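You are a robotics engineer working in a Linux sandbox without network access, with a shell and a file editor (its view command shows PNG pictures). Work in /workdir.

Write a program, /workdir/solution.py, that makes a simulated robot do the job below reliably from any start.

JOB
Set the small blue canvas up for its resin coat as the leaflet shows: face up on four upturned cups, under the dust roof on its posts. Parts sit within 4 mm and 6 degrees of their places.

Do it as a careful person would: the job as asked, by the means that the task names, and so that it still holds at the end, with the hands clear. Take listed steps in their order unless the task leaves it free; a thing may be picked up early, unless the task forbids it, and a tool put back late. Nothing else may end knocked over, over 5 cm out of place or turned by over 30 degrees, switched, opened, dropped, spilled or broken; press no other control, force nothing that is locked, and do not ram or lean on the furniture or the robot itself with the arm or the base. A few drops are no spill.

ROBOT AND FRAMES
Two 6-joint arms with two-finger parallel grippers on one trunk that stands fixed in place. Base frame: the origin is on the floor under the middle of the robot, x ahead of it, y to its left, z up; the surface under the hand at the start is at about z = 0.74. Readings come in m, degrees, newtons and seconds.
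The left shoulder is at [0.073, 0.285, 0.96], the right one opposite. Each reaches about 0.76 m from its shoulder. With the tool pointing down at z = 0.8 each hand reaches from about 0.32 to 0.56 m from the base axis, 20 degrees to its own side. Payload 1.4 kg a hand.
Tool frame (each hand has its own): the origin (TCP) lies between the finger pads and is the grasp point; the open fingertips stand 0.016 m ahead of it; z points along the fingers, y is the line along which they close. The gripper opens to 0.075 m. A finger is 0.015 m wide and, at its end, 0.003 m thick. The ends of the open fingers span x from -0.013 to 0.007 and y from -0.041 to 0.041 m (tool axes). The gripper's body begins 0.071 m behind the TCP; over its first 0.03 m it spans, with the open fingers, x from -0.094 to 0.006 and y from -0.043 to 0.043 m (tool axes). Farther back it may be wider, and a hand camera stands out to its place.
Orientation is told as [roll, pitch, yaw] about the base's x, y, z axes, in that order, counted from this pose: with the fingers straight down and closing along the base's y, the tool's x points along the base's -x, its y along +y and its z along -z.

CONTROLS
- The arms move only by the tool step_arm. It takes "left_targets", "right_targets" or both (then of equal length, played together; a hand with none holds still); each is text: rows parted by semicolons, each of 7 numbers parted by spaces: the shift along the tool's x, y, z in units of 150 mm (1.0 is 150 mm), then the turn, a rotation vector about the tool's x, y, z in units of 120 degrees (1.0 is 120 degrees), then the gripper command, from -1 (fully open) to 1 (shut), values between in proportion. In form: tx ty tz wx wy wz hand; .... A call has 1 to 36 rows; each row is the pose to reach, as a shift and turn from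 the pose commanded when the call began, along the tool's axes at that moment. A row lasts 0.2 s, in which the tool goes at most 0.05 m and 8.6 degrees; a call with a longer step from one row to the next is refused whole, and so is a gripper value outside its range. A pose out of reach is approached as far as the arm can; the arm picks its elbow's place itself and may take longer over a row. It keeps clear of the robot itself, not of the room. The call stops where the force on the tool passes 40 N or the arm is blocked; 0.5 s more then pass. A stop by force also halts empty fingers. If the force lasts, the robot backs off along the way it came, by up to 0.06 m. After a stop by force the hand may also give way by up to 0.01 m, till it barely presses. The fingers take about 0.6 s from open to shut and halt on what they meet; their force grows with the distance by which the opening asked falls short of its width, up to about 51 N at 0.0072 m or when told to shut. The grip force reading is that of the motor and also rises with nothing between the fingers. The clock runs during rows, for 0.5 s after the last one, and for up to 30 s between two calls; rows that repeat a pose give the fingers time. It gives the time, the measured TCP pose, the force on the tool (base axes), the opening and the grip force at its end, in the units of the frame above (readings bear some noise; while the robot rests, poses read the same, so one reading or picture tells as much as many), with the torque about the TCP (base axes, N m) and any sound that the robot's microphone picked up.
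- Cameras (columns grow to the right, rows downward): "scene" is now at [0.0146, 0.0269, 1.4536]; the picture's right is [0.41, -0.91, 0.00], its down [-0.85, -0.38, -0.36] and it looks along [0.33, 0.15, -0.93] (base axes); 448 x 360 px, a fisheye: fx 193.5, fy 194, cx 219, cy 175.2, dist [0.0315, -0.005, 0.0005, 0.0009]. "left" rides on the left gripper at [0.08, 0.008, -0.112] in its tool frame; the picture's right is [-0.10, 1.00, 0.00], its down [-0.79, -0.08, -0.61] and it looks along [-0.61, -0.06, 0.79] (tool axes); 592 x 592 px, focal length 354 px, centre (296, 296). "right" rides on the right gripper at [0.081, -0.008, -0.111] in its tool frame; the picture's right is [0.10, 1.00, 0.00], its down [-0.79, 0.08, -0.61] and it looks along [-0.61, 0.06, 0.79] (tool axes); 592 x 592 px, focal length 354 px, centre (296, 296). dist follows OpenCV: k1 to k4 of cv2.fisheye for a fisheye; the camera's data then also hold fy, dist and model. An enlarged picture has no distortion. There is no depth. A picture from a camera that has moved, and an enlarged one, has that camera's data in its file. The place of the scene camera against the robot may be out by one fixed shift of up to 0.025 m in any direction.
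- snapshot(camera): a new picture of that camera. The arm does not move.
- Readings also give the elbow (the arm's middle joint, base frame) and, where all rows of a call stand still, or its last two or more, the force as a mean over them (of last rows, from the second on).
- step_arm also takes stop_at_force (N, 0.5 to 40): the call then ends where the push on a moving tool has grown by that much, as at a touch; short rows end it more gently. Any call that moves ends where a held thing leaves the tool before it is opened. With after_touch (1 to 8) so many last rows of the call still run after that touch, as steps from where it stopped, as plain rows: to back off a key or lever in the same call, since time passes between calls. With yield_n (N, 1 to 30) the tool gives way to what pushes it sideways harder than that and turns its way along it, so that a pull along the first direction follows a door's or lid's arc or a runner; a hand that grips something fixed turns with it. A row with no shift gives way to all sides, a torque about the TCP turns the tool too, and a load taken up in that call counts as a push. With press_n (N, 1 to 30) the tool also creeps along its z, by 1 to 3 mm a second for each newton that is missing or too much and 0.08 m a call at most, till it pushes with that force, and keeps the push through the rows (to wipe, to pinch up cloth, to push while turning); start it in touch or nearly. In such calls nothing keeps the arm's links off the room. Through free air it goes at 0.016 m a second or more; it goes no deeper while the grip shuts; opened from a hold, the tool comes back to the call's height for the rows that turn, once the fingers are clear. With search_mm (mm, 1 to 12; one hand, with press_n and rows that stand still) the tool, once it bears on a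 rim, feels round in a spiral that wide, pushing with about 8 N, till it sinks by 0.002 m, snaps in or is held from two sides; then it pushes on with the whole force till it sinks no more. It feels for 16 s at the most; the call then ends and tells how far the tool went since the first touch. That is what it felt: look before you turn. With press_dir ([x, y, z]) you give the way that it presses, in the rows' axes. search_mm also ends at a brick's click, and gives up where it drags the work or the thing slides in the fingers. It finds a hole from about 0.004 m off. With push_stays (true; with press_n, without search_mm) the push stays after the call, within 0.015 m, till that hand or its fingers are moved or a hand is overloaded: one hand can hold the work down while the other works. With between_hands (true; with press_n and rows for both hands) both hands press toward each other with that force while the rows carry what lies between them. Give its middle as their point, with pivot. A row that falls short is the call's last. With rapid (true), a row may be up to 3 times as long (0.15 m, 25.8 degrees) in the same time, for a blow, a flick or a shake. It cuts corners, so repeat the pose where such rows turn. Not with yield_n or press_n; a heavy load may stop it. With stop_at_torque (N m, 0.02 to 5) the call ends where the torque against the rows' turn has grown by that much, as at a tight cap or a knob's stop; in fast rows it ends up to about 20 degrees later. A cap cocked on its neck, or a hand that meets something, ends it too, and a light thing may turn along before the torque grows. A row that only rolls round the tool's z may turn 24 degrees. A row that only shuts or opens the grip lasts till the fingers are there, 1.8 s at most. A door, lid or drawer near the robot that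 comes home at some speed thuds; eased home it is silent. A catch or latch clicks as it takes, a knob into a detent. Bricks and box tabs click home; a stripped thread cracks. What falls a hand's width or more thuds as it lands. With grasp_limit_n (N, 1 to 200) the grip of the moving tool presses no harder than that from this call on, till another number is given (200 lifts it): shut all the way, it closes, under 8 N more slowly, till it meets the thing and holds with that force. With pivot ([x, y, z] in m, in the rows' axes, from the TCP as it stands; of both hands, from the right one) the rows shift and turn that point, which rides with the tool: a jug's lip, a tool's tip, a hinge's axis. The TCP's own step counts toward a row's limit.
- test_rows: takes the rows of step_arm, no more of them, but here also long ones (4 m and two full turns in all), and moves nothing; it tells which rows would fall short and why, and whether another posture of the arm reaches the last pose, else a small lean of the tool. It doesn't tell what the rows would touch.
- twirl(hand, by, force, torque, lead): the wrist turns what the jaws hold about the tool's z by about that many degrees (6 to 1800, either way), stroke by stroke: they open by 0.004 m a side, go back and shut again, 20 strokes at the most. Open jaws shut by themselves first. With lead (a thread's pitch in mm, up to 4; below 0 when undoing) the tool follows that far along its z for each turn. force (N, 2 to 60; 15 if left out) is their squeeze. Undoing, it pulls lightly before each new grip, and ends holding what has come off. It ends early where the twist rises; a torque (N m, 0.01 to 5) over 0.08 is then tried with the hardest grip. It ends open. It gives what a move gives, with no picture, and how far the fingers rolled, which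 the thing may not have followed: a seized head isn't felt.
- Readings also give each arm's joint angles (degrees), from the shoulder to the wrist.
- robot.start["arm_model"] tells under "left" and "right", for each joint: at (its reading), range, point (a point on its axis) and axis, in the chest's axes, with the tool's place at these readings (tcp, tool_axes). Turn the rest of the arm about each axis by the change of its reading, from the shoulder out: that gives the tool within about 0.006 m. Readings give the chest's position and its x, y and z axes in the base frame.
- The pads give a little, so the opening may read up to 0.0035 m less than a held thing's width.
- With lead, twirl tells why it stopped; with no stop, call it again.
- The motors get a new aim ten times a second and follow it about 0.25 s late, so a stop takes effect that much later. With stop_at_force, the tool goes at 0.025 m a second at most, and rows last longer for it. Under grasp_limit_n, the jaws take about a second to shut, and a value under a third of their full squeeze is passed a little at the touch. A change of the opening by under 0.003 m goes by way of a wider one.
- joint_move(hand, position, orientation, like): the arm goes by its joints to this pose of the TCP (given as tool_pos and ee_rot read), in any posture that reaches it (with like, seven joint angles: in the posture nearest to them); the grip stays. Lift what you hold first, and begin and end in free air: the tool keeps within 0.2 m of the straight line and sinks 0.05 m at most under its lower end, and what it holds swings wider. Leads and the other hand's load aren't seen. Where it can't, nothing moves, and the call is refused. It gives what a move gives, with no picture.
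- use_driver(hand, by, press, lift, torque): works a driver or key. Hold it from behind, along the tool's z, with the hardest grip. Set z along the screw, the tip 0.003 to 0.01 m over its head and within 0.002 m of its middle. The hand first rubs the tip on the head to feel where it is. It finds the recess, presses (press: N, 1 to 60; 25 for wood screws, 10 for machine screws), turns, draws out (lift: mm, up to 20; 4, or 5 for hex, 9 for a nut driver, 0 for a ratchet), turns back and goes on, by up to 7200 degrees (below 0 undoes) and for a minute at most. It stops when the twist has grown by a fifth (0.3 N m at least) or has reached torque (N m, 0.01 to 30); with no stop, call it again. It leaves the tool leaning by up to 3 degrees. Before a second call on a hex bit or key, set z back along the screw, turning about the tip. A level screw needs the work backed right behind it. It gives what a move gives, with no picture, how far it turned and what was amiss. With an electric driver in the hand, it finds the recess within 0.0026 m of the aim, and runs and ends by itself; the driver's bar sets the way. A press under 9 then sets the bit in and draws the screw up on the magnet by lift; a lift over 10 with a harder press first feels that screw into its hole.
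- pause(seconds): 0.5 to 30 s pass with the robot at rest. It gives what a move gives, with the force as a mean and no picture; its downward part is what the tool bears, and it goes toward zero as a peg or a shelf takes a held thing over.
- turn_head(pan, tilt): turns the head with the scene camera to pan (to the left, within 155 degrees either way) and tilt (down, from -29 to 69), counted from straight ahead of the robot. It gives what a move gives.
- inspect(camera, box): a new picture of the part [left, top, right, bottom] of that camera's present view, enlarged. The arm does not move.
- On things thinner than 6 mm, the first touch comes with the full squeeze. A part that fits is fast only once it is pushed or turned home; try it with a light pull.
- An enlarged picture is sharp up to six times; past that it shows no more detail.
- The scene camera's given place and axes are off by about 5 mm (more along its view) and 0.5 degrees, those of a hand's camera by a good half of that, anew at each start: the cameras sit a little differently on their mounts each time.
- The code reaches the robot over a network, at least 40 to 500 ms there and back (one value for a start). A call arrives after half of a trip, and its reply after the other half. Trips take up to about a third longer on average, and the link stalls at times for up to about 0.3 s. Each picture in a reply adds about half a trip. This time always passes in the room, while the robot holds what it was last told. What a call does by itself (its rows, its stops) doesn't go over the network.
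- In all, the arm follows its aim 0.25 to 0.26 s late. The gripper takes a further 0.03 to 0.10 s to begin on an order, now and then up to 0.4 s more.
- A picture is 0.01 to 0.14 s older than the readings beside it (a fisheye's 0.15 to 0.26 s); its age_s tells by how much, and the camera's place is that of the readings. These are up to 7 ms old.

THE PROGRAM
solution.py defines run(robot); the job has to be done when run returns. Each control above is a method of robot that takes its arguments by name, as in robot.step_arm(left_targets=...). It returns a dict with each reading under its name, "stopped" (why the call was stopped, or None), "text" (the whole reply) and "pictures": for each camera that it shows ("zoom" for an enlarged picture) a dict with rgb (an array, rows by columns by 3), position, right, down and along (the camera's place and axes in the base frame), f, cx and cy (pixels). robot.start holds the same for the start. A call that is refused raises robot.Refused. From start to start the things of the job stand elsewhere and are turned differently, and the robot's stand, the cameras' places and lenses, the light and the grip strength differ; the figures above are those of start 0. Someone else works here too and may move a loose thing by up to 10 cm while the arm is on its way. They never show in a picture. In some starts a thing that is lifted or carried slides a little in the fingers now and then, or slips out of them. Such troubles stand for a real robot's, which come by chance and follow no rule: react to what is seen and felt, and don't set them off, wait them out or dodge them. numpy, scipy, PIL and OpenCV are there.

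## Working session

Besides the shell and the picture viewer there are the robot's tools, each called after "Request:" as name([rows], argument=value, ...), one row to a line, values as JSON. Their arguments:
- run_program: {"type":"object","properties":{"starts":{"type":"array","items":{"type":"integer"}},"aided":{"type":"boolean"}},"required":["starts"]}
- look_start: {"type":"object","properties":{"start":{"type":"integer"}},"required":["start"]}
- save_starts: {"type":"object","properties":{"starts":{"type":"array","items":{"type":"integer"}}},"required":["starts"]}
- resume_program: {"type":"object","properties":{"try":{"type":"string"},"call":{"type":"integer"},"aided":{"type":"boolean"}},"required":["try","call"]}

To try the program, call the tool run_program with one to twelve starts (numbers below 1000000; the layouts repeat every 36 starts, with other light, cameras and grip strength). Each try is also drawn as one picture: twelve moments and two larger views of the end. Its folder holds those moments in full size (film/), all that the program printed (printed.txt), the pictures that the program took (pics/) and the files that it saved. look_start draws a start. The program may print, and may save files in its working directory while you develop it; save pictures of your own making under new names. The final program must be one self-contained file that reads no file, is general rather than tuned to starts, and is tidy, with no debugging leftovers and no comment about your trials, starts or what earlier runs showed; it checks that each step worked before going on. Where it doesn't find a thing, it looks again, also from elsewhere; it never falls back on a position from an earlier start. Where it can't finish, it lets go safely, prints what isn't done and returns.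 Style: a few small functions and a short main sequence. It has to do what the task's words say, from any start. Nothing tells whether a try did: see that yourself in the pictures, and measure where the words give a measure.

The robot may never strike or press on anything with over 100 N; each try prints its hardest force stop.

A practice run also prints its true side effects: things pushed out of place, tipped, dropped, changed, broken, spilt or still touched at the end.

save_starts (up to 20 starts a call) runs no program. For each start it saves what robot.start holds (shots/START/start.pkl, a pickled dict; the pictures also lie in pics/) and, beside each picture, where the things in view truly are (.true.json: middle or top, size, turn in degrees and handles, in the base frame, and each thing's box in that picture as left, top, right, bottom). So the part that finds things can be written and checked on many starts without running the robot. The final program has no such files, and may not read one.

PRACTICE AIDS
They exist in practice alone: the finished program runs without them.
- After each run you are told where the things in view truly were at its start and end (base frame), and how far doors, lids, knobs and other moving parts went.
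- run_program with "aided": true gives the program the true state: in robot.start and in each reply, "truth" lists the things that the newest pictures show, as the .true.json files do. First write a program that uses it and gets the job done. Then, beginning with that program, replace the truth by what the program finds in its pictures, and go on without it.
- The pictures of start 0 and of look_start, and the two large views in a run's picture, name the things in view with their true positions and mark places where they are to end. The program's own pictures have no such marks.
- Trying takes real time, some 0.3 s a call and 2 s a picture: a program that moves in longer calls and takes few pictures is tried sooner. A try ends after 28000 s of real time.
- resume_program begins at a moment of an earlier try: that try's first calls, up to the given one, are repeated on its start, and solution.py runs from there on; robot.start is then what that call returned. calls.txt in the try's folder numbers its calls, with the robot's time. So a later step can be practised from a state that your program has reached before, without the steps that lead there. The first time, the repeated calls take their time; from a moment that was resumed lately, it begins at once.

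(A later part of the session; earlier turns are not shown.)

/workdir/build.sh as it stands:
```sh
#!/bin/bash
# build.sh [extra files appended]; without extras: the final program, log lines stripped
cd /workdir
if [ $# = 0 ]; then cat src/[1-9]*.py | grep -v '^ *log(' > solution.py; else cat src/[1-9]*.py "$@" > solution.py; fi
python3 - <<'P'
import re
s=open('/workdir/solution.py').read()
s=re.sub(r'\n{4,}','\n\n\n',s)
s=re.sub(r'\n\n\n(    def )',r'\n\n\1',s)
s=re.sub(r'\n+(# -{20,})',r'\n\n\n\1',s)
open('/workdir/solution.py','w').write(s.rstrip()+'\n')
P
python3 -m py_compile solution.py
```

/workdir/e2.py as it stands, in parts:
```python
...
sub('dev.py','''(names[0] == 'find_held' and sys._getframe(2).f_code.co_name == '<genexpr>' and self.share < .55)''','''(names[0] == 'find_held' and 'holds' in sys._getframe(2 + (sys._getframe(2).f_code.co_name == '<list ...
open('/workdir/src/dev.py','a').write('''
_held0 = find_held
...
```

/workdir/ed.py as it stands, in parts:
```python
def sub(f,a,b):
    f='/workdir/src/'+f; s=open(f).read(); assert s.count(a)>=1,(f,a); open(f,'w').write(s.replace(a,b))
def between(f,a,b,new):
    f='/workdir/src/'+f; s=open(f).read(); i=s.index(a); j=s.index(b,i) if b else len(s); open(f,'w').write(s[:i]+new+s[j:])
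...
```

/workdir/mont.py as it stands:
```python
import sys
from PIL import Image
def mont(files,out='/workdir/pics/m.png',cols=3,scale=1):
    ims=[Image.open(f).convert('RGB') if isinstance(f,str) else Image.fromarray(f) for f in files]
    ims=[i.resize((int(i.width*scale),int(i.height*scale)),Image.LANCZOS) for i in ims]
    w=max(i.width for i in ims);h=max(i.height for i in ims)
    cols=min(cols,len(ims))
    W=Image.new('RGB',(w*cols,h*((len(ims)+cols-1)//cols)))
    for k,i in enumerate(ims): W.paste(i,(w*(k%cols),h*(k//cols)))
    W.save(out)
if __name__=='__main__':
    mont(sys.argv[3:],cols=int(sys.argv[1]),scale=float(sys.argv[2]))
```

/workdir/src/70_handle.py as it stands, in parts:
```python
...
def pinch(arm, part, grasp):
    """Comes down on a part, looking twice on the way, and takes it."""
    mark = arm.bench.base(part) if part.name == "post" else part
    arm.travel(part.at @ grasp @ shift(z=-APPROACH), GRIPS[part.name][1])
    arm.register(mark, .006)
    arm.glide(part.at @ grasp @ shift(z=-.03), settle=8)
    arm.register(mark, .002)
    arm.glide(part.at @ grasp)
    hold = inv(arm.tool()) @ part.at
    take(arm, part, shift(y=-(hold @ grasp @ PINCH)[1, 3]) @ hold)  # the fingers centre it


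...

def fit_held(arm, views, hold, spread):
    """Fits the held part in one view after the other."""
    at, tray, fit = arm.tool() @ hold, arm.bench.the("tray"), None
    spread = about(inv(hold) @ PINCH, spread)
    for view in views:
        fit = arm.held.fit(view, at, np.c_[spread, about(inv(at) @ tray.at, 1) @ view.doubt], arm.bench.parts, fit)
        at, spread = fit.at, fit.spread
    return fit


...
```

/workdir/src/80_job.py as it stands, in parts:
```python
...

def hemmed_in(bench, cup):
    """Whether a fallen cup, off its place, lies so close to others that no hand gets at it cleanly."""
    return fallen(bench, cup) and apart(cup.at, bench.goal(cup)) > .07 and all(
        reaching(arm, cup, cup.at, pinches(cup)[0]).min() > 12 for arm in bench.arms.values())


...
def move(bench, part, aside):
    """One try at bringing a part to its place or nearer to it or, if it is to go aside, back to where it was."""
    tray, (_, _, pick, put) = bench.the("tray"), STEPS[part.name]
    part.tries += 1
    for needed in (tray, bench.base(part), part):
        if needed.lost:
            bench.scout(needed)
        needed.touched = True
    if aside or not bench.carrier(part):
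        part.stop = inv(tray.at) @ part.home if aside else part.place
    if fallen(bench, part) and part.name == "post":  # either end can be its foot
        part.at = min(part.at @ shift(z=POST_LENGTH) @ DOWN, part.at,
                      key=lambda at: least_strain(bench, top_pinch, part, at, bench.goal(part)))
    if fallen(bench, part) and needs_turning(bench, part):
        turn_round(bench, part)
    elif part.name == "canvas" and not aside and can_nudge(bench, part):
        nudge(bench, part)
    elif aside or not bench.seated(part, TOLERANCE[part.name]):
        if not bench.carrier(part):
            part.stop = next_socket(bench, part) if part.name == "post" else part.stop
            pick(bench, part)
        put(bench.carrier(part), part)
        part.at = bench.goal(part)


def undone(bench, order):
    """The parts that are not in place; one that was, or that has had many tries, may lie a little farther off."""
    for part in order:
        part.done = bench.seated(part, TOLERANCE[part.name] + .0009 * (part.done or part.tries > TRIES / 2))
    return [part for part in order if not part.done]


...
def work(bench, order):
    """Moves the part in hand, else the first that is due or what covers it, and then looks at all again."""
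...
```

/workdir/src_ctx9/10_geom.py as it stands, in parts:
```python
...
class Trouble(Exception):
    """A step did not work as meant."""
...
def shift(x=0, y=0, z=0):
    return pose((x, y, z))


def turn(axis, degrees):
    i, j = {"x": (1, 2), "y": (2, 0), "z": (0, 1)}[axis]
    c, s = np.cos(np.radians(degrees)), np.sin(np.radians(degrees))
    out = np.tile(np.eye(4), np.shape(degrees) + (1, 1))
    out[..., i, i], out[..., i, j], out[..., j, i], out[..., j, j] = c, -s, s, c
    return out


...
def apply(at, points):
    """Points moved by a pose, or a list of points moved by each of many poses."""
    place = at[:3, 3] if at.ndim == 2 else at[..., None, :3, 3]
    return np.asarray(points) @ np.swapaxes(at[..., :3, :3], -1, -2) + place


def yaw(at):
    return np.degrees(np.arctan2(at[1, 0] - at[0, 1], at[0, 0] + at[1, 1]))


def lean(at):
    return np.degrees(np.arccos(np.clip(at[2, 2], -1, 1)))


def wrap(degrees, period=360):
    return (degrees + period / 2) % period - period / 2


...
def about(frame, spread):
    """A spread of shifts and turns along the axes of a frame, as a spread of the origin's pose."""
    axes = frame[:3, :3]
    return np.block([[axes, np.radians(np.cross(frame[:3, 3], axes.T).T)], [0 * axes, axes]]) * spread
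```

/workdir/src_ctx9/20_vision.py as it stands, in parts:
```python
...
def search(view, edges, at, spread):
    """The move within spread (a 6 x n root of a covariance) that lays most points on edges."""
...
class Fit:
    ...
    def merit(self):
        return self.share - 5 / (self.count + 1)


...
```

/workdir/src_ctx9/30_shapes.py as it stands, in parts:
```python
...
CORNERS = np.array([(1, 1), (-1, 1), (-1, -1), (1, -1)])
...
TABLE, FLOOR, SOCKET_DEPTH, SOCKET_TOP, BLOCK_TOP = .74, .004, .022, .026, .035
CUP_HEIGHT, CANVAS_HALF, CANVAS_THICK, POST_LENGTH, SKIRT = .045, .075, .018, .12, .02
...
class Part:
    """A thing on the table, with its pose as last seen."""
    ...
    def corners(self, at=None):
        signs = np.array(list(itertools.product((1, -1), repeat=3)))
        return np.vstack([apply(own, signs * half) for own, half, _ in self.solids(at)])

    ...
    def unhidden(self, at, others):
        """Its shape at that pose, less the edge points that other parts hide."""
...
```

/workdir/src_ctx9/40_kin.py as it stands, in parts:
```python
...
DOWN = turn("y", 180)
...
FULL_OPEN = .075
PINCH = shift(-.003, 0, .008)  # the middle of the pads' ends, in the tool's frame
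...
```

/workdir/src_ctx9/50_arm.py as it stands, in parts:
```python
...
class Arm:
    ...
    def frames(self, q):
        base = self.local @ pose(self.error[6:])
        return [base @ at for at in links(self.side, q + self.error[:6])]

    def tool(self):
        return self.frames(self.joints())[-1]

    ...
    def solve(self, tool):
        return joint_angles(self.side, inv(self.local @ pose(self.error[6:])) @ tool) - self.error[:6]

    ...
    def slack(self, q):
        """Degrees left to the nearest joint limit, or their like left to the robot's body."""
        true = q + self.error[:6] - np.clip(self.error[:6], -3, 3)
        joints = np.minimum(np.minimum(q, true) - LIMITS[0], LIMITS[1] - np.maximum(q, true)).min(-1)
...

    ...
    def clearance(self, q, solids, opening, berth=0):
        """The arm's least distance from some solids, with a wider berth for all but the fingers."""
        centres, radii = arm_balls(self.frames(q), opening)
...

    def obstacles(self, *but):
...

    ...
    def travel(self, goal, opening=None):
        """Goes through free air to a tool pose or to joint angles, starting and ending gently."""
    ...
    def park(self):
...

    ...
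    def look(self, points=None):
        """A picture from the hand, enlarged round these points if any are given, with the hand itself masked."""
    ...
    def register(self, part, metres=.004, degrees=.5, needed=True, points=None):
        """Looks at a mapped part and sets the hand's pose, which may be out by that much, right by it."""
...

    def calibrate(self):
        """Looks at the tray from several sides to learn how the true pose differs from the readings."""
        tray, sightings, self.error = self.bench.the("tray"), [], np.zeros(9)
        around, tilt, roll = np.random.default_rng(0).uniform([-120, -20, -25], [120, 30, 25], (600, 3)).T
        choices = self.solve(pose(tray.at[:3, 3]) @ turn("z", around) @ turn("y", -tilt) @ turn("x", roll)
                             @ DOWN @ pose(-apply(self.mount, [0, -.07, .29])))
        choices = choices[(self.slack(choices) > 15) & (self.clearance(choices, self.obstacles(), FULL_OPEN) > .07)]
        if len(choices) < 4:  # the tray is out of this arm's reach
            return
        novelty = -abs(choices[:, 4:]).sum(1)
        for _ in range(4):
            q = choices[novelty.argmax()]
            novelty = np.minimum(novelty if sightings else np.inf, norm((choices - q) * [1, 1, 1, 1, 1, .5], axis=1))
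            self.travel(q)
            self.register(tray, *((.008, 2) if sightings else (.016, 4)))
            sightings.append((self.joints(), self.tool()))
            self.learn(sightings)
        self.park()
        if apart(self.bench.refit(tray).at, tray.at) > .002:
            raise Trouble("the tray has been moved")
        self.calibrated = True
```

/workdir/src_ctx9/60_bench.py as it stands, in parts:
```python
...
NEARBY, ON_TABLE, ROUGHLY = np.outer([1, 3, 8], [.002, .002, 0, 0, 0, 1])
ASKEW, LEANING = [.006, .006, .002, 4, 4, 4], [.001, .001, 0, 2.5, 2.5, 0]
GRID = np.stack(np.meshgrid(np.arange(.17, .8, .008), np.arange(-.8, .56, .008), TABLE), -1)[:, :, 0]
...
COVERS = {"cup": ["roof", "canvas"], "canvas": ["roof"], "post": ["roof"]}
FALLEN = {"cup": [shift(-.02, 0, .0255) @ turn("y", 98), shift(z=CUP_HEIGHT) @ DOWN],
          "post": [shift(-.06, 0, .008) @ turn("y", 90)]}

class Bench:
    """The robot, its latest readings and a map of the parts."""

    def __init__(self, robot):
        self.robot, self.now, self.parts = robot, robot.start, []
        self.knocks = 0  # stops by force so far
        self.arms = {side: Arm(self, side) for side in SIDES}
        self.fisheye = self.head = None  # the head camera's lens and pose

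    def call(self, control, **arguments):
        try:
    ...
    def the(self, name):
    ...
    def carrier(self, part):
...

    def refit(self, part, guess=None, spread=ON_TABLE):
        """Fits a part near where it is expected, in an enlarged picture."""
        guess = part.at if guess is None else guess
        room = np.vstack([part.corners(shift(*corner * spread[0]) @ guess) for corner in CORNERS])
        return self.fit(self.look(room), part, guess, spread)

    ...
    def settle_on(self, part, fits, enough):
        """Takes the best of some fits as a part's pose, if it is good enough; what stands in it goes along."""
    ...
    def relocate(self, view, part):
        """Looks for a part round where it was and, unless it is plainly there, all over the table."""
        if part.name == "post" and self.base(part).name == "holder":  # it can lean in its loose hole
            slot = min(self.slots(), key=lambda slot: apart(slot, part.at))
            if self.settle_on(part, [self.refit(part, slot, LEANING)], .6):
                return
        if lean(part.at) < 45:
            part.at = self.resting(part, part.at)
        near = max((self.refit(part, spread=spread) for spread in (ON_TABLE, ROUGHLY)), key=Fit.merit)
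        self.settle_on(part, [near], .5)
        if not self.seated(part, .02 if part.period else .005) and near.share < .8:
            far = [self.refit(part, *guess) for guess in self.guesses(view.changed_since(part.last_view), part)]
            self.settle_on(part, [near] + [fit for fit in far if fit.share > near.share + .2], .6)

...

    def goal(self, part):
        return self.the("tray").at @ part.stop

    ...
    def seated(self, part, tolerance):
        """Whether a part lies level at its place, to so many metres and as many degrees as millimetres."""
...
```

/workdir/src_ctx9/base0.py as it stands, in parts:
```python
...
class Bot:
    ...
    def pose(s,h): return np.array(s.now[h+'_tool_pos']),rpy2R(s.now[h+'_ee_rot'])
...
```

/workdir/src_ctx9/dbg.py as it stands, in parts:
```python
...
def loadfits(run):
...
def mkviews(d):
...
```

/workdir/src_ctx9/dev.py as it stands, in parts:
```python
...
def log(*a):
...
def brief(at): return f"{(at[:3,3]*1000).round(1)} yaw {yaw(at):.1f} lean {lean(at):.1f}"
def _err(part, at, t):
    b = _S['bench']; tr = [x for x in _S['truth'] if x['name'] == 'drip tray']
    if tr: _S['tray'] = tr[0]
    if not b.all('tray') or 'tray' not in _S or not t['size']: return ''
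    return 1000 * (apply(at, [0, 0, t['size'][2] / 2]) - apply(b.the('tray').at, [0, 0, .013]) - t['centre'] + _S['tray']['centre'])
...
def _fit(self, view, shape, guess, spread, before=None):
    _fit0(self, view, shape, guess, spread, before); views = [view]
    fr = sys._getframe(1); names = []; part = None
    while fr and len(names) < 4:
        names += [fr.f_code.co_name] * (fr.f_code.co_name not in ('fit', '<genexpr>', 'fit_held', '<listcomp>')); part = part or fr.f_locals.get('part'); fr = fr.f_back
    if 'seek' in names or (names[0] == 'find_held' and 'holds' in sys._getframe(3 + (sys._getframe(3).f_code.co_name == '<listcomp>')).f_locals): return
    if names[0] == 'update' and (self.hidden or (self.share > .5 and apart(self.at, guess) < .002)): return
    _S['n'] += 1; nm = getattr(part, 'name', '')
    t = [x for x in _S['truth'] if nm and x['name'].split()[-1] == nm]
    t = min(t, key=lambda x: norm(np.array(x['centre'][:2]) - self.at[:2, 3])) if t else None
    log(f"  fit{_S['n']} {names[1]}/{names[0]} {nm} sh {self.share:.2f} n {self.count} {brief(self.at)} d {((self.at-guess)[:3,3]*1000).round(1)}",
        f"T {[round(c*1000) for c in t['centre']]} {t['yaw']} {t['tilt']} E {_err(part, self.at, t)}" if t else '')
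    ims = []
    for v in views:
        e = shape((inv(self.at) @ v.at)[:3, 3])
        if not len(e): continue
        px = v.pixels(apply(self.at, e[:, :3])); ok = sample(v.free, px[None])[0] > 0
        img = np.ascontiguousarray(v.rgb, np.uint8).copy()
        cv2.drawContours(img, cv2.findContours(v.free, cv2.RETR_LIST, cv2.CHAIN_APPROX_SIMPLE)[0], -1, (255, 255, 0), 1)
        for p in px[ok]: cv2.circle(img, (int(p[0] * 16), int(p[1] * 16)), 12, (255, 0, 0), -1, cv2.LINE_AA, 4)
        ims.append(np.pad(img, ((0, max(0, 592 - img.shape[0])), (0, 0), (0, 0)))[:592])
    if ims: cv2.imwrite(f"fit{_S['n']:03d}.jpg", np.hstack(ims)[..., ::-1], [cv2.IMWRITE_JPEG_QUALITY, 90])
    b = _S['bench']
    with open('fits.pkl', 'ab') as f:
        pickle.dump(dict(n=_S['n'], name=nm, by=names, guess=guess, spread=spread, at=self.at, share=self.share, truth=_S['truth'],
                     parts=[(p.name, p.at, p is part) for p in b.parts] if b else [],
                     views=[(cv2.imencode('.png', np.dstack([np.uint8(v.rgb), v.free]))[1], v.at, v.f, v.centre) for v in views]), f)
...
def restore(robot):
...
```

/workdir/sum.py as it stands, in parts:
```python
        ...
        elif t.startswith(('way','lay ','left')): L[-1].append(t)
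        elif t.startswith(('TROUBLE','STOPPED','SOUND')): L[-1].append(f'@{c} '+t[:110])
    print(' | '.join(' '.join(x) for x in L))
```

```bash
cd /workdir && python3 mont.py 3 0.7 runs/050_start164/fit089.jpg runs/050_start164/fit097.jpg runs/050_start164/fit098.jpg; cat lib.py; sed -n 1,60p src/dbg.py; cat src/drop.py; cat /tmp/c.py; cat mkresume.py
```

```text
import glob,pickle,sys,json,time
for f in sorted(glob.glob('/workdir/src/[1-9]*.py'))+['/workdir/src/dbg.py']: exec(compile(open(f).read(),f,'exec'))
from mont import mont
np.set_printoptions(precision=2,suppress=True,linewidth=200)
MM=np.array([1000,1000,1000,1,1,1])
def campose(c): 
    u,_,vt=np.linalg.svd(np.array([c['right'],c['down'],c['along']]).T)
    return pose(c['position'],u@vt)
def draw(view,shape,at,img=None,col=(255,0,0)):
    img=view.rgb.copy() if img is None else img
    e=shape((inv(at)@view.at)[:3,3]); px=view.pixels(apply(at,e[:,:3]))
    ok=sample(view.free,px[None])[0]>0
    for p in px[ok]: cv2.circle(img,(int(p[0]*16),int(p[1]*16)),14,col,-1,cv2.LINE_AA,4)
    return img
def fitdims(data,mk,D,keys,spread=(.012,.012,.012,3,3,3),reaches=(14,12,10,8,6,5,4,4,3,3,3)):
    data=[list(d) for d in data]; D=dict(D); S=np.diag(spread); n=len(keys)
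    for reach in reaches:
        A=[];b=[];W=[]
        for j,(v,at) in enumerate(data):
            eye=(inv(at)@v.at)[:3,3]; e=mk(D)(eye)
            seen=sample(v.free,v.pixels(apply(at,e[:,:3]))[None])[0]>0
            st,rates,col=crossings(v,e,at,reach); off,w=nearest_edges(st,col,reach)
            J=np.zeros((len(off),n+6*len(data))); J[:,n+6*j:n+6*j+6]=rates@S
            for i,k in enumerate(keys):
                for eps in (1e-9,-1e-9):
                    e2=mk({**D,k:D[k]+eps})(eye)
                    if len(e2)==len(e): break
                J[:,i]=np.sum((e2-e)[seen,:3]/eps*rates[:,:3],1)*.002
            A.append(J);b.append(off);W.append(w)
        A=np.vstack(A);b=np.concatenate(b);W=np.concatenate(W);x=np.zeros(A.shape[1])
        for _ in range(5):
            t=W/(1+((b-A@x)/(reach/3))**2)**2
            H=A.T*t@A+np.eye(len(x)); x=np.linalg.solve(H,A.T@(t*b))
        for i,k in enumerate(keys): D[k]+=x[i]*.002
        for j,d in enumerate(data): d[1]=d[1]@from_vector(S@x[n+6*j:n+6*j+6])
    sd=np.sqrt(np.diag(inv(H)))
    print({k:(round(float(D[k])*1000,2),round(float(sd[i])*2,2)) for i,k in enumerate(keys)},np.mean(abs(b-A@x)<1.5))
    return D,data
def loadfits(run):
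    out={}
    with open(f'/workdir/runs/{run}/fits.pkl','rb') as f:
        while True:
            try: d=pickle.load(f)
            except EOFError: break
            out[d['n']]=d
    return out
def mkviews(d):
    vs=[]
    for png,at,f,c in d['views']:
        im=cv2.imdecode(png,cv2.IMREAD_UNCHANGED)
        v=View(dict(rgb=np.ascontiguousarray(im[...,:3]),f=f,cx=c[0]+.5,cy=c[1]+.5),at); v.free=np.ascontiguousarray(im[...,3]); vs.append(v)
    return vs

# ---- practice drops
_play1 = Arm.play
_rng = np.random.default_rng()
def _dropping(self, path, *a, **k):
    p = self.held
    if p and p.name == DROP and sys._getframe(2).f_code.co_name == 'hover' and not getattr(p, 'dropped', 0) and len(path) > 8:
        p.dropped = 1
        if _rng.random() < CHANCE and not _S.get('drops', 0) >= 2:
            _S['drops'] = _S.get('drops', 0) + 1
            n = _rng.integers(1, len(path) - 3); o = np.r_[[0.] * n, [self.width() + .012] * 3]
            log('DROP', p.name, n, len(path))
            try: _play0(self, path[:len(o)], o)
            except Trouble: pass
            _play0(self, [self.aim] * 3); _play0(self, [self.aim] * 6, 0)
            raise Trouble('dropped')
    sys._getframe(0); return _play(self, path, *a, **k)
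Arm.play = _dropping
def run(robot):
    b = Bench(robot); prepare(b); order = [p for p in plan(b) if p.name in ONLY]
    work(b, order); print('LEFT', [p.name for p in undone(b, order)]); clear_hands(b)
DROP, CHANCE, ONLY = 'post', .45, ['cup', 'canvas', 'post']
"""mkresume.py RUN CALL [snippet]: solution.py that resumes after CALL with the state just before call CALL+1."""
import sys,pickle,base64,subprocess
run,call=sys.argv[1],int(sys.argv[2])
with open(f'runs/{run}/states.pkl','rb') as f:
    while True:
        try: n,st=pickle.load(f)
        except EOFError: break
        if n==call+1: break
body=open(sys.argv[3]).read() if len(sys.argv)>3 else 'def run(robot):\n    work(*restore(robot))\n'
open('/tmp/res.py','w').write(f"STATE={base64.b64encode(pickle.dumps(st))!r}\nCALL0={call}\n"+body)
subprocess.run(['./build.sh','src/dev.py','/tmp/res.py'])
```

View /workdir/pics/m.png

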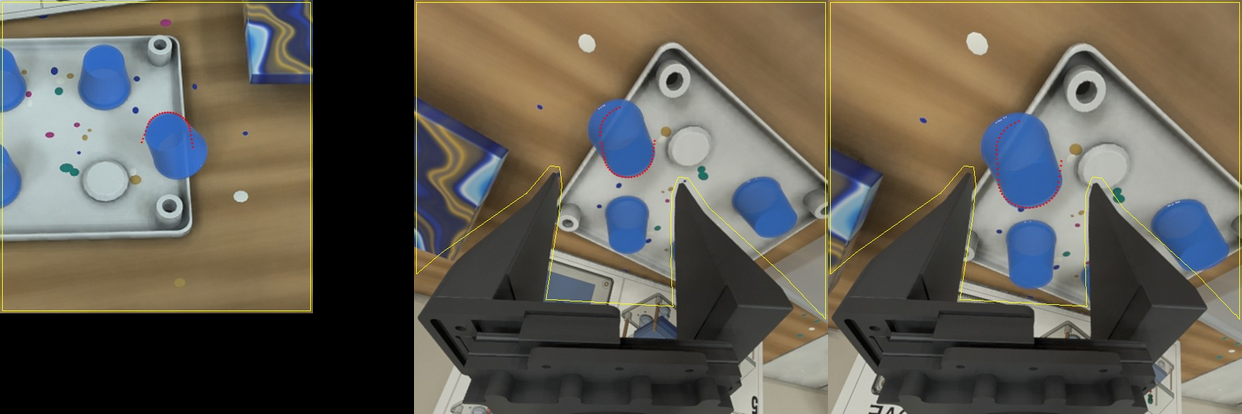

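```bash
cd /workdir && python3 - <<'E'
import glob,re
for run in sorted(glob.glob('runs/0[3-5]*')):
    try: L=open(run+'/log.txt').read().splitlines()
    except: continue
    cur=''
    for i,l in enumerate(L):
        if '] == ' in l: cur=l.split()[3]
        if 'STOPPED' in l and 'left the tool' in l and not any('DROP' in x for x in L[i-3:i]):
            t=''
            for x in L[i:i+40]:
                m=re.search(r' '+cur+r' sh .* T (\[.*?\] \S+ \S+)',x)
                if m: t=m[1];break
            print(run[5:],l.split()[0],cur,L[i+2].split()[2],t)
E
```

```text
031_start40 [101 cup align/travel [387, 28, 766] -128.0 98
031_start40 [206 cup align/travel [331, -191, 761] -92.0 98
038_start44 [331 roof TROUBLE [470, 108, 774] -143.0 3
041_start59 [82 cup align/glide [525, -64, 783] 33.0 1
048_start151 [165 canvas glide/_dropping [482, -155, 784] -72.0 0
050_start160 [39 cup hover/travel [500, -258, 766] -39.0 0
050_start160 [95 cup step/glide [527, -344, 771] 126.0 11
050_start164 [137 cup hover/travel [411, -141, 774] -168.0 20
```

```bash
cd /workdir && cat > /tmp/ds.py <<'E'
import sys; sys.path.insert(0,'/workdir')
from lib import *
import os
out=[]
for run in sorted(glob.glob('/workdir/runs/04[5-8]*')+glob.glob('/workdir/runs/050*')):
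    run=os.path.basename(run)
    try: F=loadfits(run)
    except Exception as e: continue
    seen=[]
    for n,d in F.items():
        if d['by'][:2]==['register','pinch'] and d['name'] in('cup','post'):
            T=[x for x in d['truth'] if x['name'].split()[-1]==d['name']]
            if not T: continue
            tr=None
            for m in range(n,0,-1):
                t=[x for x in F.get(m,{'truth':[]})['truth'] if x['name']=='drip tray']
                if t: tr=t[0];break
            tray=[a for nm,a,_ in d['parts'] if nm=='tray'][0]
            M=tray@turn('z',-wrap(tr['yaw']-yaw(tray),180)-yaw(tray))@shift(-tr['centre'][0],-tr['centre'][1],-TABLE)
            mid=apply(d['guess'],[0,0,.0225 if d['name']=='cup' else .06])
            t=min(T,key=lambda x:norm(apply(M,x['centre'])-mid))
            if t['tilt']<5 or any(norm(np.subtract(t['centre'],s))<.003 for s in seen): continue
            seen.append(t['centre'])
            H=[F[m] for m in range(max(n-40,1),n) if m in F and F[m]['name']==d['name'] and F[m]['by'][0]=='refit']
            if not H: continue
            h=min(H[::-1],key=lambda e:round(norm(apply(e['at'],[0,0,.0225 if d['name']=='cup' else .06])-mid),3))
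            out.append(dict(run=run,n=n,hand=d,head=h,centre=apply(M,t['centre']),tilt=t['tilt']))
            print(run,n,d['name'],t['tilt'],round(lean(d['guess'])),((mid-out[-1]['centre'])*1000).round(0),round(d['share'],2))
pickle.dump(out,open('/tmp/ds.pkl','wb'))
E
python3 /tmp/ds.py
```

```text
045_start112 41 cup 98 98 [2. 1. 0.] 1.0
046_start125 84 cup 98 97 [-8. 15.  1.] 0.9
046_start125 107 cup 98 97 [-4.  1.  2.] 1.0
046_start125 118 cup 98 98 [-3.  1.  3.] 0.97
046_start126 112 cup 98 98 [ 3. -0. -1.] 0.97
046_start126 123 cup 98 98 [1. 1. 3.] 1.0
046_start127 43 cup 98 99 [-0. -0.  0.] 0.92
046_start127 59 cup 98 99 [-1. -0.  1.] 0.88
046_start127 81 cup 98 97 [ 3. -3. -5.] 1.0
046_start127 98 cup 98 98 [-0. -0.  2.] 1.0
046_start127 114 cup 98 98 [-0.  1.  3.] 1.0
046_start127 131 cup 98 98 [-0.  0.  2.] 1.0
046_start127 148 cup 98 98 [-1.  1.  2.] 1.0
047_start128 566 post 66 91 [ 82.   9. -22.] 0.25
047_start129 282 post 90 90 [-2. -0.  1.] 0.71
047_start130 161 post 90 90 [-240.  760.    2.] 0.36
047_start130 288 post 90 94 [-0. -0.  1.] 0.97
047_start130 391 post 82 90 [-1.  2. -5.] 0.63
047_start130 514 post 180 90 [-207.  455.  -56.] 0.16
047_start131 361 post 90 89 [-0.  1.  1.] 0.94
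047_start131 464 post 90 90 [109. -54.  -2.] 0.04
047_start131 498 post 90 90 [-1.  1.  2.] 0.93
047_start131 516 post 90 90 [-1.  0.  2.] 0.96
047_start131 618 post 90 90 [-3. -0.  2.] 0.89
047_start131 637 post 90 90 [-3. -0.  2.] 0.94
047_start131 638 post 90 90 [-2. -2.  2.] 0.97
047_start144 479 post 90 87 [-4.  1.  3.] 0.4
047_start145 309 post 90 90 [-3. -1.  2.] 0.48
047_start145 422 post 90 90 [-15.  -8.   2.] 0.54
047_start145 444 post 90 90 [ 3. -3.  2.] 0.58
047_start145 461 post 90 90 [-4.  4.  2.] 0.64
047_start145 483 post 90 90 [ -3. -11.   2.] 0.44
048_start146 197 post 90 90 [0. 0. 3.] 0.94
048_start146 279 post 90 86 [1. 0. 2.] 0.61
048_start147 270 post 99 86 [  9.  -3. -11.] 0.25
048_start149 152 post 104 91 [  4.  -3. -11.] 0.28
048_start151 254 post 90 88 [-1. -3.  1.] 0.82
048_start151 271 post 90 88 [-2. -2.  2.] 0.9
048_start151 284 post 90 88 [-3. -2.  2.] 0.85
048_start151 297 post 90 90 [-3. -0. -0.] 0.83
048_start151 344 post 90 88 [ 1. -0.  2.] 0.65
048_start151 361 post 90 88 [-3. -5.  2.] 0.75
050_start160 67 cup 11 0 [ 1. -4. -5.] 0.82
050_start164 97 cup 20 0 [ 5.  3. -8.] 0.55
```

```bash
cd /workdir && cat > /tmp/ex.py <<'E'
import sys; sys.path.insert(0,'/workdir')
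from lib import *
D=pickle.load(open('/tmp/ds.pkl','rb'))
def chain(part,parts,tray,views,at,spread,extra):
    fit=None
    for view in views:
        fit=part.fit(view,at,np.c_[spread,about(inv(at)@tray.at,1)@view.doubt],parts,fit)
        at,spread=fit.at,np.c_[fit.spread,extra]
    return fit
mode=sys.argv[1]; ims=[]
for e in D:
    d=e['hand']
    if d['name']!=sys.argv[2]: continue
    parts=[Part(n,a) for n,a,_ in d['parts']]; part=parts[[m for _,_,m in d['parts']].index(True)]; tray=parts[0]
    hand,head=mkviews(d)[0],mkviews(e['head'])[0]
    mid=pose(part.corners(pose()).mean(0))
    if norm((part.at@mid)[:3,3]-e['centre'])>.05: continue
    spread=about(inv(tray.at)@pose(hand.at[:3,3]),[.003,.003,.002]+[.4]*3)
    f=tray.fit(hand,tray.at,spread,parts)
    if f.share>.5: hand.at=tray.at@inv(f.at)@hand.at; spread=f.spread
    views=[hand,head] if mode[0]=='a' else [head,hand]
    if mode[0]=='c': views=[head,hand,head]
    views[1].doubt=spread
    t0=time.time()
    if part.name=='cup': turns=[turn('z',a)@turn('y',b) for b,n in [(0,1),(45,5),(90,8),(135,5),(180,1)] for a in np.arange(n)*360/n]; S=[.005]*3+[15,15,0]
    else: turns=[turn('z',a)@turn('y',b) for b,n in [(0,1),(12,6),(25,10)] for a in np.arange(n)*360/n]; S=[.007]*3+[6,6,0]
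    fits=[chain(part,parts,tray,views,part.at@mid@t@inv(mid),about(mid,S),about(mid,S)*float(mode[1:])) for t in turns]
    sc=[f.merit()-f.stray/300 for f in fits]; b=fits[np.argmax(sc)]
    print(e['run'][-3:],e['n'],'T',e['tilt'],'was',round(lean(part.at)),(((part.at@mid)[:3,3]-e['centre'])*1000).round(0),'now',round(lean(b.at)),(((b.at@mid)[:3,3]-e['centre'])*1000).round(0),round(b.share,2),round(time.time()-t0,1))
E
python3 /tmp/ex.py a0 cup > /tmp/a.txt & python3 /tmp/ex.py a0 post > /tmp/b.txt; wait; cat /tmp/a.txt /tmp/b.txt | sed 's/  */ /g; s/\. / /g; s/\.\]/]/g'
```

```text
112 41 T 98 was 98 [2 1 0] now 97 [ 4 -0 -2] 1.0 4.8
125 84 T 98 was 97 [-8 15 1] now 98 [-3 1 -0] 0.87 3.6
125 107 T 98 was 97 [-4 1 2] now 98 [-3 1 0] 1.0 5.3
125 118 T 98 was 98 [-3 1 3] now 98 [-2 -0 -1] 0.96 5.0
126 112 T 98 was 98 [ 3 -0 -1] now 97 [ 4 -1 -2] 0.98 3.2
126 123 T 98 was 98 [1 1 3] now 97 [ 3 -1 -2] 0.98 3.5
127 43 T 98 was 99 [-0 -0 0] now 99 [ 0 -0 0] 0.92 4.0
127 59 T 98 was 99 [-1 -0 1] now 98 [-0 0 1] 0.94 3.4
127 81 T 98 was 97 [ 3 -3 -5] now 98 [ 2 -2 -2] 1.0 3.9
127 98 T 98 was 98 [-0 -0 2] now 98 [ 2 -3 -4] 1.0 3.2
127 114 T 98 was 98 [-0 1 3] now 98 [ 2 -3 -3] 1.0 3.1
127 131 T 98 was 98 [-0 0 2] now 98 [ 2 -3 -4] 1.0 3.4
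127 148 T 98 was 98 [-1 1 2] now 98 [ 2 -3 -3] 1.0 3.3
160 67 T 11 was 0 [ 1 -4 -5] now 11 [ 1 -1 -1] 0.97 3.5
164 97 T 20 was 0 [ 5 3 -8] now 21 [ 1 -1 -2] 0.99 3.4
129 282 T 90 was 90 [-2 -0 1] now 87 [-0 -0 2] 0.83 4.5
130 288 T 90 was 94 [-0 -0 1] now 84 [-1 -0 -2] 0.83 3.6
130 391 T 82 was 90 [-1 2 -5] now 75 [-1 0 -7] 0.66 4.4
131 361 T 90 was 89 [-0 1 1] now 88 [-1 0 1] 0.75 5.0
131 498 T 90 was 90 [-1 1 2] now 91 [2 0 1] 0.87 2.7
131 516 T 90 was 90 [-1 0 2] now 90 [-1 -1 2] 0.86 2.3
131 618 T 90 was 90 [-3 -0 2] now 88 [-5 -0 1] 0.85 3.8
131 637 T 90 was 90 [-3 -0 2] now 87 [ -1 -8 -11] 0.87 2.4
131 638 T 90 was 90 [-2 -2 2] now 88 [-1 -6 -7] 0.87 2.3
144 479 T 90 was 87 [-4 1 3] now 90 [-0 -1 1] 0.77 4.1
145 309 T 90 was 90 [-3 -1 2] now 95 [-2 -0 5] 0.67 2.9
145 422 T 90 was 90 [-15 -8 2] now 93 [-0 -0 4] 0.64 2.9
145 444 T 90 was 90 [ 3 -3 2] now 86 [ 17 -19 -3] 0.87 2.8
145 461 T 90 was 90 [-4 4 2] now 98 [-8 3 0] 0.64 3.3
145 483 T 90 was 90 [ -3 -11 2] now 84 [-3 2 5] 0.74 3.0
146 197 T 90 was 90 [0 0 3] now 90 [ 2 -0 0] 0.93 3.4
146 279 T 90 was 86 [1 0 2] now 89 [-8 -5 5] 0.82 2.8
147 270 T 99 was 86 [ 9 -3 -11] now 80 [1 1 0] 0.89 1.0
149 152 T 104 was 91 [ 4 -3 -11] now 76 [-1 -1 -2] 0.78 1.2
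151 254 T 90 was 88 [-1 -3 1] now 88 [-2 -2 2] 0.81 1.3
151 271 T 90 was 88 [-2 -2 2] now 89 [-2 -2 1] 0.9 1.4
151 284 T 90 was 88 [-3 -2 2] now 89 [-1 -1 -0] 0.86 1.3
151 297 T 90 was 90 [-3 -0 -0] now 92 [-2 -2 -2] 0.93 1.2
151 344 T 90 was 88 [ 1 -0 2] now 87 [-0 -0 4] 0.83 1.3
151 361 T 90 was 88 [-3 -5 2] now 89 [-1 0 2] 0.82 1.3
```

```bash
cd /workdir && cat ed.py && grep -n "log(" src/[1-9]*.py | cut -c1-170 && sed -n 70,100p src/dev.py
```

```text
def sub(f,a,b):
    f='/workdir/src/'+f; s=open(f).read(); assert s.count(a)>=1,(f,a); open(f,'w').write(s.replace(a,b))
def between(f,a,b,new):
    f='/workdir/src/'+f; s=open(f).read(); i=s.index(a); j=s.index(b,i) if b else len(s); open(f,'w').write(s[:i]+new+s[j:])
V,S,K,A,B,H,J='20_vision.py 30_shapes.py 40_kin.py 50_arm.py 60_bench.py 70_handle.py 80_job.py'.split()
src/20_vision.py:14:        r, g, b = cv2.split(np.log(self.smooth + 12))
src/70_handle.py:30:    log('   easiest', how[0].side, round(_, 1))
src/70_handle.py:173:    log('   way', round(yaw(way[0])), way[1], 'slant', round(np.degrees(np.arctan2(grasp[1, 2], grasp[0, 2]))))
src/70_handle.py:270:        log('   miss', miss * 1000, to_vector(inv(part.at) @ target)[3:])
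src/70_handle.py:312:    log('sunk to', brief(part.at))
src/70_handle.py:330:        log('   foot', (post.at - mouth)[:3, 3] * 1000)
src/70_handle.py:339:    log('   lay', round(yaw(way[0])), way[1])
src/70_handle.py:374:    log('   push', along, round(way * 1000), 'tool z', end[:3, 2], 'x', end[:3, 0])
src/70_handle.py:385:        log('   left', round(left * 1000, 1), round(way * 1000, 1))
    try: _play0(self, path, *a, **k)
    finally:
        n = self.bench.now; t = self.tool(); c = self.frames(self.aim)[-1]
        log(f" {sys._getframe(2).f_code.co_name}/{sys._getframe(1).f_code.co_name} {self.side[0]} n{len(path)}", t[:3, 3] * 1000, 'lag', (t - c)[:3, 3] * 1000, 'q', self.joints().round(0).astype(int),
            f"w {self.width()*1000:.1f} g {n[self.side+'_finger_force']} F", n[self.side + '_force'])
Arm.play = _play
_move0 = move
def move(bench, part, *a):
    log('==', part.name, brief(part.at), '->', brief(bench.goal(part)))
    return _move0(bench, part, *a)
_survey0 = Bench.survey
def _survey(self, *a):
    _survey0(self, *a); pickle.dump(_S['truth'], open('truth0.pkl', 'wb'))
Bench.survey = _survey
def restore(robot):
    import base64
    st = pickle.loads(base64.b64decode(STATE)); b = Bench.__new__(Bench); b.robot = robot; b.now = robot.pause(seconds=.5); _S['call'] = CALL0 + 1
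    b.head, b.fisheye, b.parts, b.arms = st['head'], {**st['fisheye'], 'rgb': np.zeros((360, 448, 3))}, [], {}
    LENS = {s: robot.snapshot(camera=s)['pictures'][s] for s in ('left', 'right', 'scene')}; robot.start['pictures'] = LENS; _S['call'] += 3
    for d in st['parts']:
        b.parts.append(Part(d['name'])); vars(b.parts[-1]).update(d)
    for s, d in st['arms'].items():
        a = b.arms[s] = Arm.__new__(Arm); vars(a).update(d); a.bench = b; a.lens = LENS[s]; a.held = None if d['held'] is None else b.parts[d['held']]
    _S['bench'] = b
    for p in b.parts: p.last_view = View(dict(rgb=np.random.randint(0, 255, (560, 1240, 3)), f=1, cx=0, cy=0), pose())
    return b, [p for name in STEPS for p in sorted(b.all(name), key=lambda p: -apart(b.goal(p), links('right', np.zeros(6))[0]))]

_held0 = find_held
def find_held(arm, *a):
    f = _held0(arm, *a); d = to_vector(inv(arm.tool() @ arm.taken) @ f.at) * MM
    if norm(d[:3]) > 6 or norm(d[3:]) > 5: log(f"   SLID {arm.held.name} sh {f.share:.2f} n {f.count} stray {f.stray:.0f}", brief(f.at), d)
```

```bash
cd /workdir && cp -r src src_ctx10a && python3 - <<'E'
import sys; sys.path.insert(0,'/workdir')
from ed import *
between(A,'    def calibrate(self):','        if len(choices) < 4','''    def lookouts(self, point):
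        """Joint angles at which the hand's camera faces a point from well above the parts."""
        around, tilt, roll = np.random.default_rng(0).uniform([-120, -20, -25], [120, 30, 25], (600, 3)).T
        choices = self.solve(pose(point) @ turn("z", around) @ turn("y", -tilt) @ turn("x", roll)
                             @ DOWN @ pose(-apply(self.mount, [0, -.07, .29])))
        return choices[(self.slack(choices) > 15) & (self.clearance(choices, self.obstacles(), FULL_OPEN) > .07)]

    def calibrate(self):
        """Looks at the tray from several sides to learn how the true pose differs from the readings."""
        tray, sightings, self.error = self.bench.the("tray"), [], np.zeros(9)
        choices = self.lookouts(tray.at[:3, 3])
''')
sub(B,'ASKEW, LEANING = [.006, .006, .002, 4, 4, 4]','ASKEW, LEANING = [.006, .006, .003, 6, 6, 4]')
between(B,'FALLEN = {','\n\nclass Bench','''FALLEN = {"cup": [shift(-.02, 0, .0255) @ turn("y", 98), shift(z=CUP_HEIGHT) @ DOWN, shift(z=.01) @ turn("y", 22)],
          "post": [shift(-.06, 0, .008) @ turn("y", 90), shift(-.055, 0, .006) @ turn("y", 66)]}
# Round a fallen part's supposed axis: angles off it with the number of guesses at each, and their spread.
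CONES = {"cup": ([(0, 1), (45, 5), (90, 8), (135, 5), (180, 1)], 15), "post": ([(0, 1), (12, 6), (25, 10)], 6)}
''')
sub(B,'''    def refit(self, part''','''    def fit_views(self, views, part, at, spread):
        """Fits a part in one view after the other."""
        fit, tray = None, self.the("tray")
        for view in views:
            fit = part.fit(view, at, np.c_[spread, about(inv(at) @ tray.at, 1) @ view.doubt], self.parts, fit)
            at, spread = fit.at, fit.spread
        return fit

    def refit(self, part''')
sub(B,'if lean(part.at) < 45:','if lean(part.at) < 10:')
sub(B,'''    def goal(self, part):''','''    def second_sight(self, part):
        """A hand's view of a part, as free and as far round its axis from the head's as can be, and its spread."""
        def worth(option):
            arm, q = option
            eye = (inv(part.at) @ arm.frames(q)[-1] @ arm.mount)[:3, 3]
            return len(part.unhidden(part.at, self.parts)(eye)) ** 2 * abs(np.cross(eye, head)[2])
        head, middle = (inv(part.at) @ self.head)[:3, 3], part.corners().mean(0)
        options = [(arm, q) for arm in self.arms.values() if arm.calibrated for q in arm.lookouts(middle)]
        if not options:
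            raise Trouble(f"no arm gets over the {part.name}")
        arm, q = max(options, key=worth)
        arm.travel(q, FULL_OPEN)
        seen = arm.register(self.the("tray"), .003, .4, needed=False)
        arm.park()
        return seen

    def examine(self, part):
        """Fits a part that may lie propped at any angle, in the views of a hand and of the head."""
        middle, (cones, degrees) = pose(part.corners(pose()).mean(0)), CONES[part.name]
        head = self.look(np.vstack([part.corners(shift(*corner * .01) @ part.at) for corner in CORNERS]))
        hand, head.doubt = self.second_sight(part)
        turns = [turn("z", 360 * i / count) @ turn("y", off) for off, count in cones for i in range(count)]
        fits = [self.fit_views([hand, head], part, at, about(middle, [.006] * 3 + [degrees, degrees, 0]))
                for at in part.at @ middle @ turns @ inv(middle)]
        if not self.settle_on(part, [max(fits, key=lambda fit: fit.merit() - fit.stray / 300)], .55):
            raise Trouble(f"the {part.name} is not where it seemed to be")

    def goal(self, part):''')
between(H,'def fit_held(','def find_held','''def fit_held(arm, views, hold, spread):
    return arm.bench.fit_views(views, arm.held, arm.tool() @ hold, about(inv(hold) @ PINCH, spread))


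''')
sub(J,'''def hemmed_in(''','''def in_doubt(bench, part):
    """Whether a round part leans, or a cup is still off its pad after a try."""
    failed = part.name == "cup" and part.tries > 1 and not bench.seated(part, .01)
    return part.name in FALLEN and (lean(part.at) > 10 or failed) and not bench.carrier(part)


def hemmed_in(''')
sub(J,'''    if aside or not bench.carrier(part):
''','''    if in_doubt(bench, part):
        bench.examine(part)
    if aside or not bench.carrier(part):
''')
sub('dev.py',"('fit', '<genexpr>', 'fit_held', '<listcomp>')","('fit', '<genexpr>', 'fit_held', 'fit_views', '<listcomp>')")
sub('dev.py',"""    if 'seek' in names or (names[0] == 'find_held' and 'holds' in sys._getframe(3 + (sys._getframe(3).f_code.co_name == '<listcomp>')).f_locals): return""",
"""    if 'seek' in names or names[0] == 'examine' or (names[0] == 'find_held' and 'holds' in sys._getframe(4 + (sys._getframe(4).f_code.co_name == '<listcomp>')).f_locals): return""")
open('/workdir/src/dev.py','a').write('''_ex0 = Bench.examine
def _examine(self, part):
    was = brief(part.at); _sv = self.settle_on
    def settle(p, fits, e):
        f = fits[0]; t = [x for x in _S['truth'] if x['name'].split()[-1] == p.name]
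        t = min(t, key=lambda x: norm(np.array(x['centre'][:2]) - p.corners(f.at).mean(0)[:2])) if t else None
        log('  EXAMINE', p.name, f'sh {f.share:.2f}', brief(f.at), f"T {t['tilt']} E {_err(p, f.at, t)}" if t else '')
        return _sv(p, fits, e)
    self.settle_on = settle
    try: _ex0(self, part)
    finally: del self.settle_on
Bench.examine = _examine
''')
s=open('/workdir/sum.py').read().replace("('TROUBLE','STOPPED','SOUND')","('TROUBLE','SOUND','DROP','EXAMINE')").replace("t[:110]","t.replace('the right arm stopped: stopped in ','')[:75]"); open('/workdir/sum.py','w').write(s)
E
tail -22 src/dev.py | head -10; python3 mkresume.py 050_start164 157; grep -n "^157 \|^158 \|^159 " runs/050_start164/calls.txt
```

```text
        a = b.arms[s] = Arm.__new__(Arm); vars(a).update(d); a.bench = b; a.lens = LENS[s]; a.held = None if d['held'] is None else b.parts[d['held']]
    _S['bench'] = b
    for p in b.parts: p.last_view = View(dict(rgb=np.random.randint(0, 255, (560, 1240, 3)), f=1, cx=0, cy=0), pose())
    return b, [p for name in STEPS for p in sorted(b.all(name), key=lambda p: -apart(b.goal(p), links('right', np.zeros(6))[0]))]

_held0 = find_held
def find_held(arm, *a):
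    f = _held0(arm, *a); d = to_vector(inv(arm.tool() @ arm.taken) @ f.at) * MM
    if norm(d[:3]) > 6 or norm(d[3:]) > 5: log(f"   SLID {arm.held.name} sh {f.share:.2f} n {f.count} stray {f.stray:.0f}", brief(f.at), d)
    return f
157:157 306.5 s inspect
158:158 306.8 s inspect
159:159 311.8 s step_arm
```

```bash
cd /workdir && python3 - <<'E'
import sys; sys.path.insert(0,'/workdir')
from ed import *
sub('dev.py',"b.robot = robot;","b.robot = robot; b.knocks = 0;")
E
cat > /tmp/cups.py <<'E'
def run(robot):
    b, order = restore(robot); order = order[:4]; work(b, order); print('LEFT', [p.name for p in undone(b, order)])
E
python3 mkresume.py 050_start164 158 /tmp/cups.py
```

```text
(no output)
```

Request:
resume_program(try="050_start164", call=158, aided=true)

```text
start 164: the program ran to its end; ended at 373 s after 34 calls; force stops 0; side effects: none; picture: runs/051_start164/film.png
truly, at the start (base frame, m): drip tray middle [0.454, -0.035, 0.753], turned -98.0 degrees; riser cup middle [0.347, -0.239, 0.762], turned -98.0 degrees; riser cup middle [0.322, -0.334, 0.762], turned 171.0 degrees; riser cup middle [0.34, -0.432, 0.762], turned 103.0 degrees; riser cup middle [0.28, -0.141, 0.762], turned 131.0 degrees; small blue canvas middle [0.52, -0.31, 0.784], turned -100.0 degrees; roof post middle [0.41, -0.433, 0.804], turned -90.0 degrees; roof post middle [0.454, -0.433, 0.804], turned -90.0 degrees; roof post middle [0.498, -0.433, 0.804], turned -90.0 degrees; roof post middle [0.542, -0.433, 0.804], turned -90.0 degrees; dust roof middle [0.412, 0.247, 0.766], turned 170.0 degrees; yellow t-shirt middle [0.443, -0.681, 0.766], its own corners (two of the hem, then the upper outer ends) [[0.461, -0.689, 0.741], [0.427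, -0.631, 0.741], [0.405, -0.594, 0.745], [0.509, -0.754, 0.741]], the middle of its top edge [0.442, -0.566, 0.741], 24% lying open; post holder middle [0.476, -0.433, 0.753], turned -90.0 degrees; canvas block middle [0.52, -0.31, 0.757], turned -100.0 degrees; coating leaflet middle [0.69, 0.005, 0.873], turned -90.0 degrees
truly, at the end (base frame, m): drip tray middle [0.454, -0.036, 0.753], turned -98.0 degrees; small blue canvas middle [0.52, -0.31, 0.784], turned -100.0 degrees; roof post middle [0.41, -0.433, 0.804], turned -90.0 degrees; roof post middle [0.454, -0.433, 0.804], turned -90.0 degrees; roof post middle [0.498, -0.433, 0.804], turned -90.0 degrees; roof post middle [0.542, -0.433, 0.804], turned -90.0 degrees; dust roof middle [0.412, 0.247, 0.766], turned 170.0 degrees; brown carton right bottom flap middle [0.326, 0.73, 0.744], turned to -0.0 degrees (shut 90.0, open 0.0); brown carton back bottom flap middle [0.322, 0.765, 0.751], turned to 0.0 degrees (shut 90.0, open 0.0); yellow t-shirt middle [0.443, -0.681, 0.766], its own corners (two of the hem, then the upper outer ends) [[0.461, -0.689, 0.741], [0.427, -0.631, 0.741], [0.405, -0.594, 0.745], [0.509, -0.754, 0.741]], the middle of its top edge [0.442, -0.566, 0.741], 24% lying open; red tape gun middle [0.445, 0.489, 0.769], turned 10.0 degrees; brown carton right wall middle [0.411, 0.73, 0.744], turned to 2.0 degrees (shut 90.0, open 0.0); post holder middle [0.476, -0.433, 0.753], turned -90.0 degrees; brown carton back wall middle [0.411, 0.765, 0.751], turned to 178.0 degrees (shut 90.0, open 0.0)
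truly, parts that move: brown carton back bottom flap turns from 90 (shut) to 0 (open) degrees: 0 at the start, 0 to 0 on the way, 0 at the end; brown carton back wall turns from 90 (shut) to 0 (open) degrees: 178 at the start, 178 to 178 on the way, 178 at the end; brown carton right bottom flap turns from 90 (shut) to 0 (open) degrees: -0 at the start, -0 to -0 on the way, -0 at the end; brown carton right wall turns from 90 (shut) to 0 (open) degrees: 2 at the start, 2 to 2 on the way, 2 at the end
LEFT []
```

```bash
cd /workdir && python3 sum.py 051 | cut -c1-400; sed -i "s/not _S.get('drops', 0) >= 2/not _S.get('drops', 0) >= 4/" src/drop.py; echo "DROP, CHANCE, ONLY = 'cup', 1, ['cup']" > /tmp/c.py; ./build.sh src/dev.py src/drop.py /tmp/c.py
```

```text
## 051_start164
162 cup @166 EXAMINE cup sh 1.00 [403.4 -132.7 751.8] yaw 38.9 lean 20.2 T 20 E [-0.1 -0 r0.8 m#1
```

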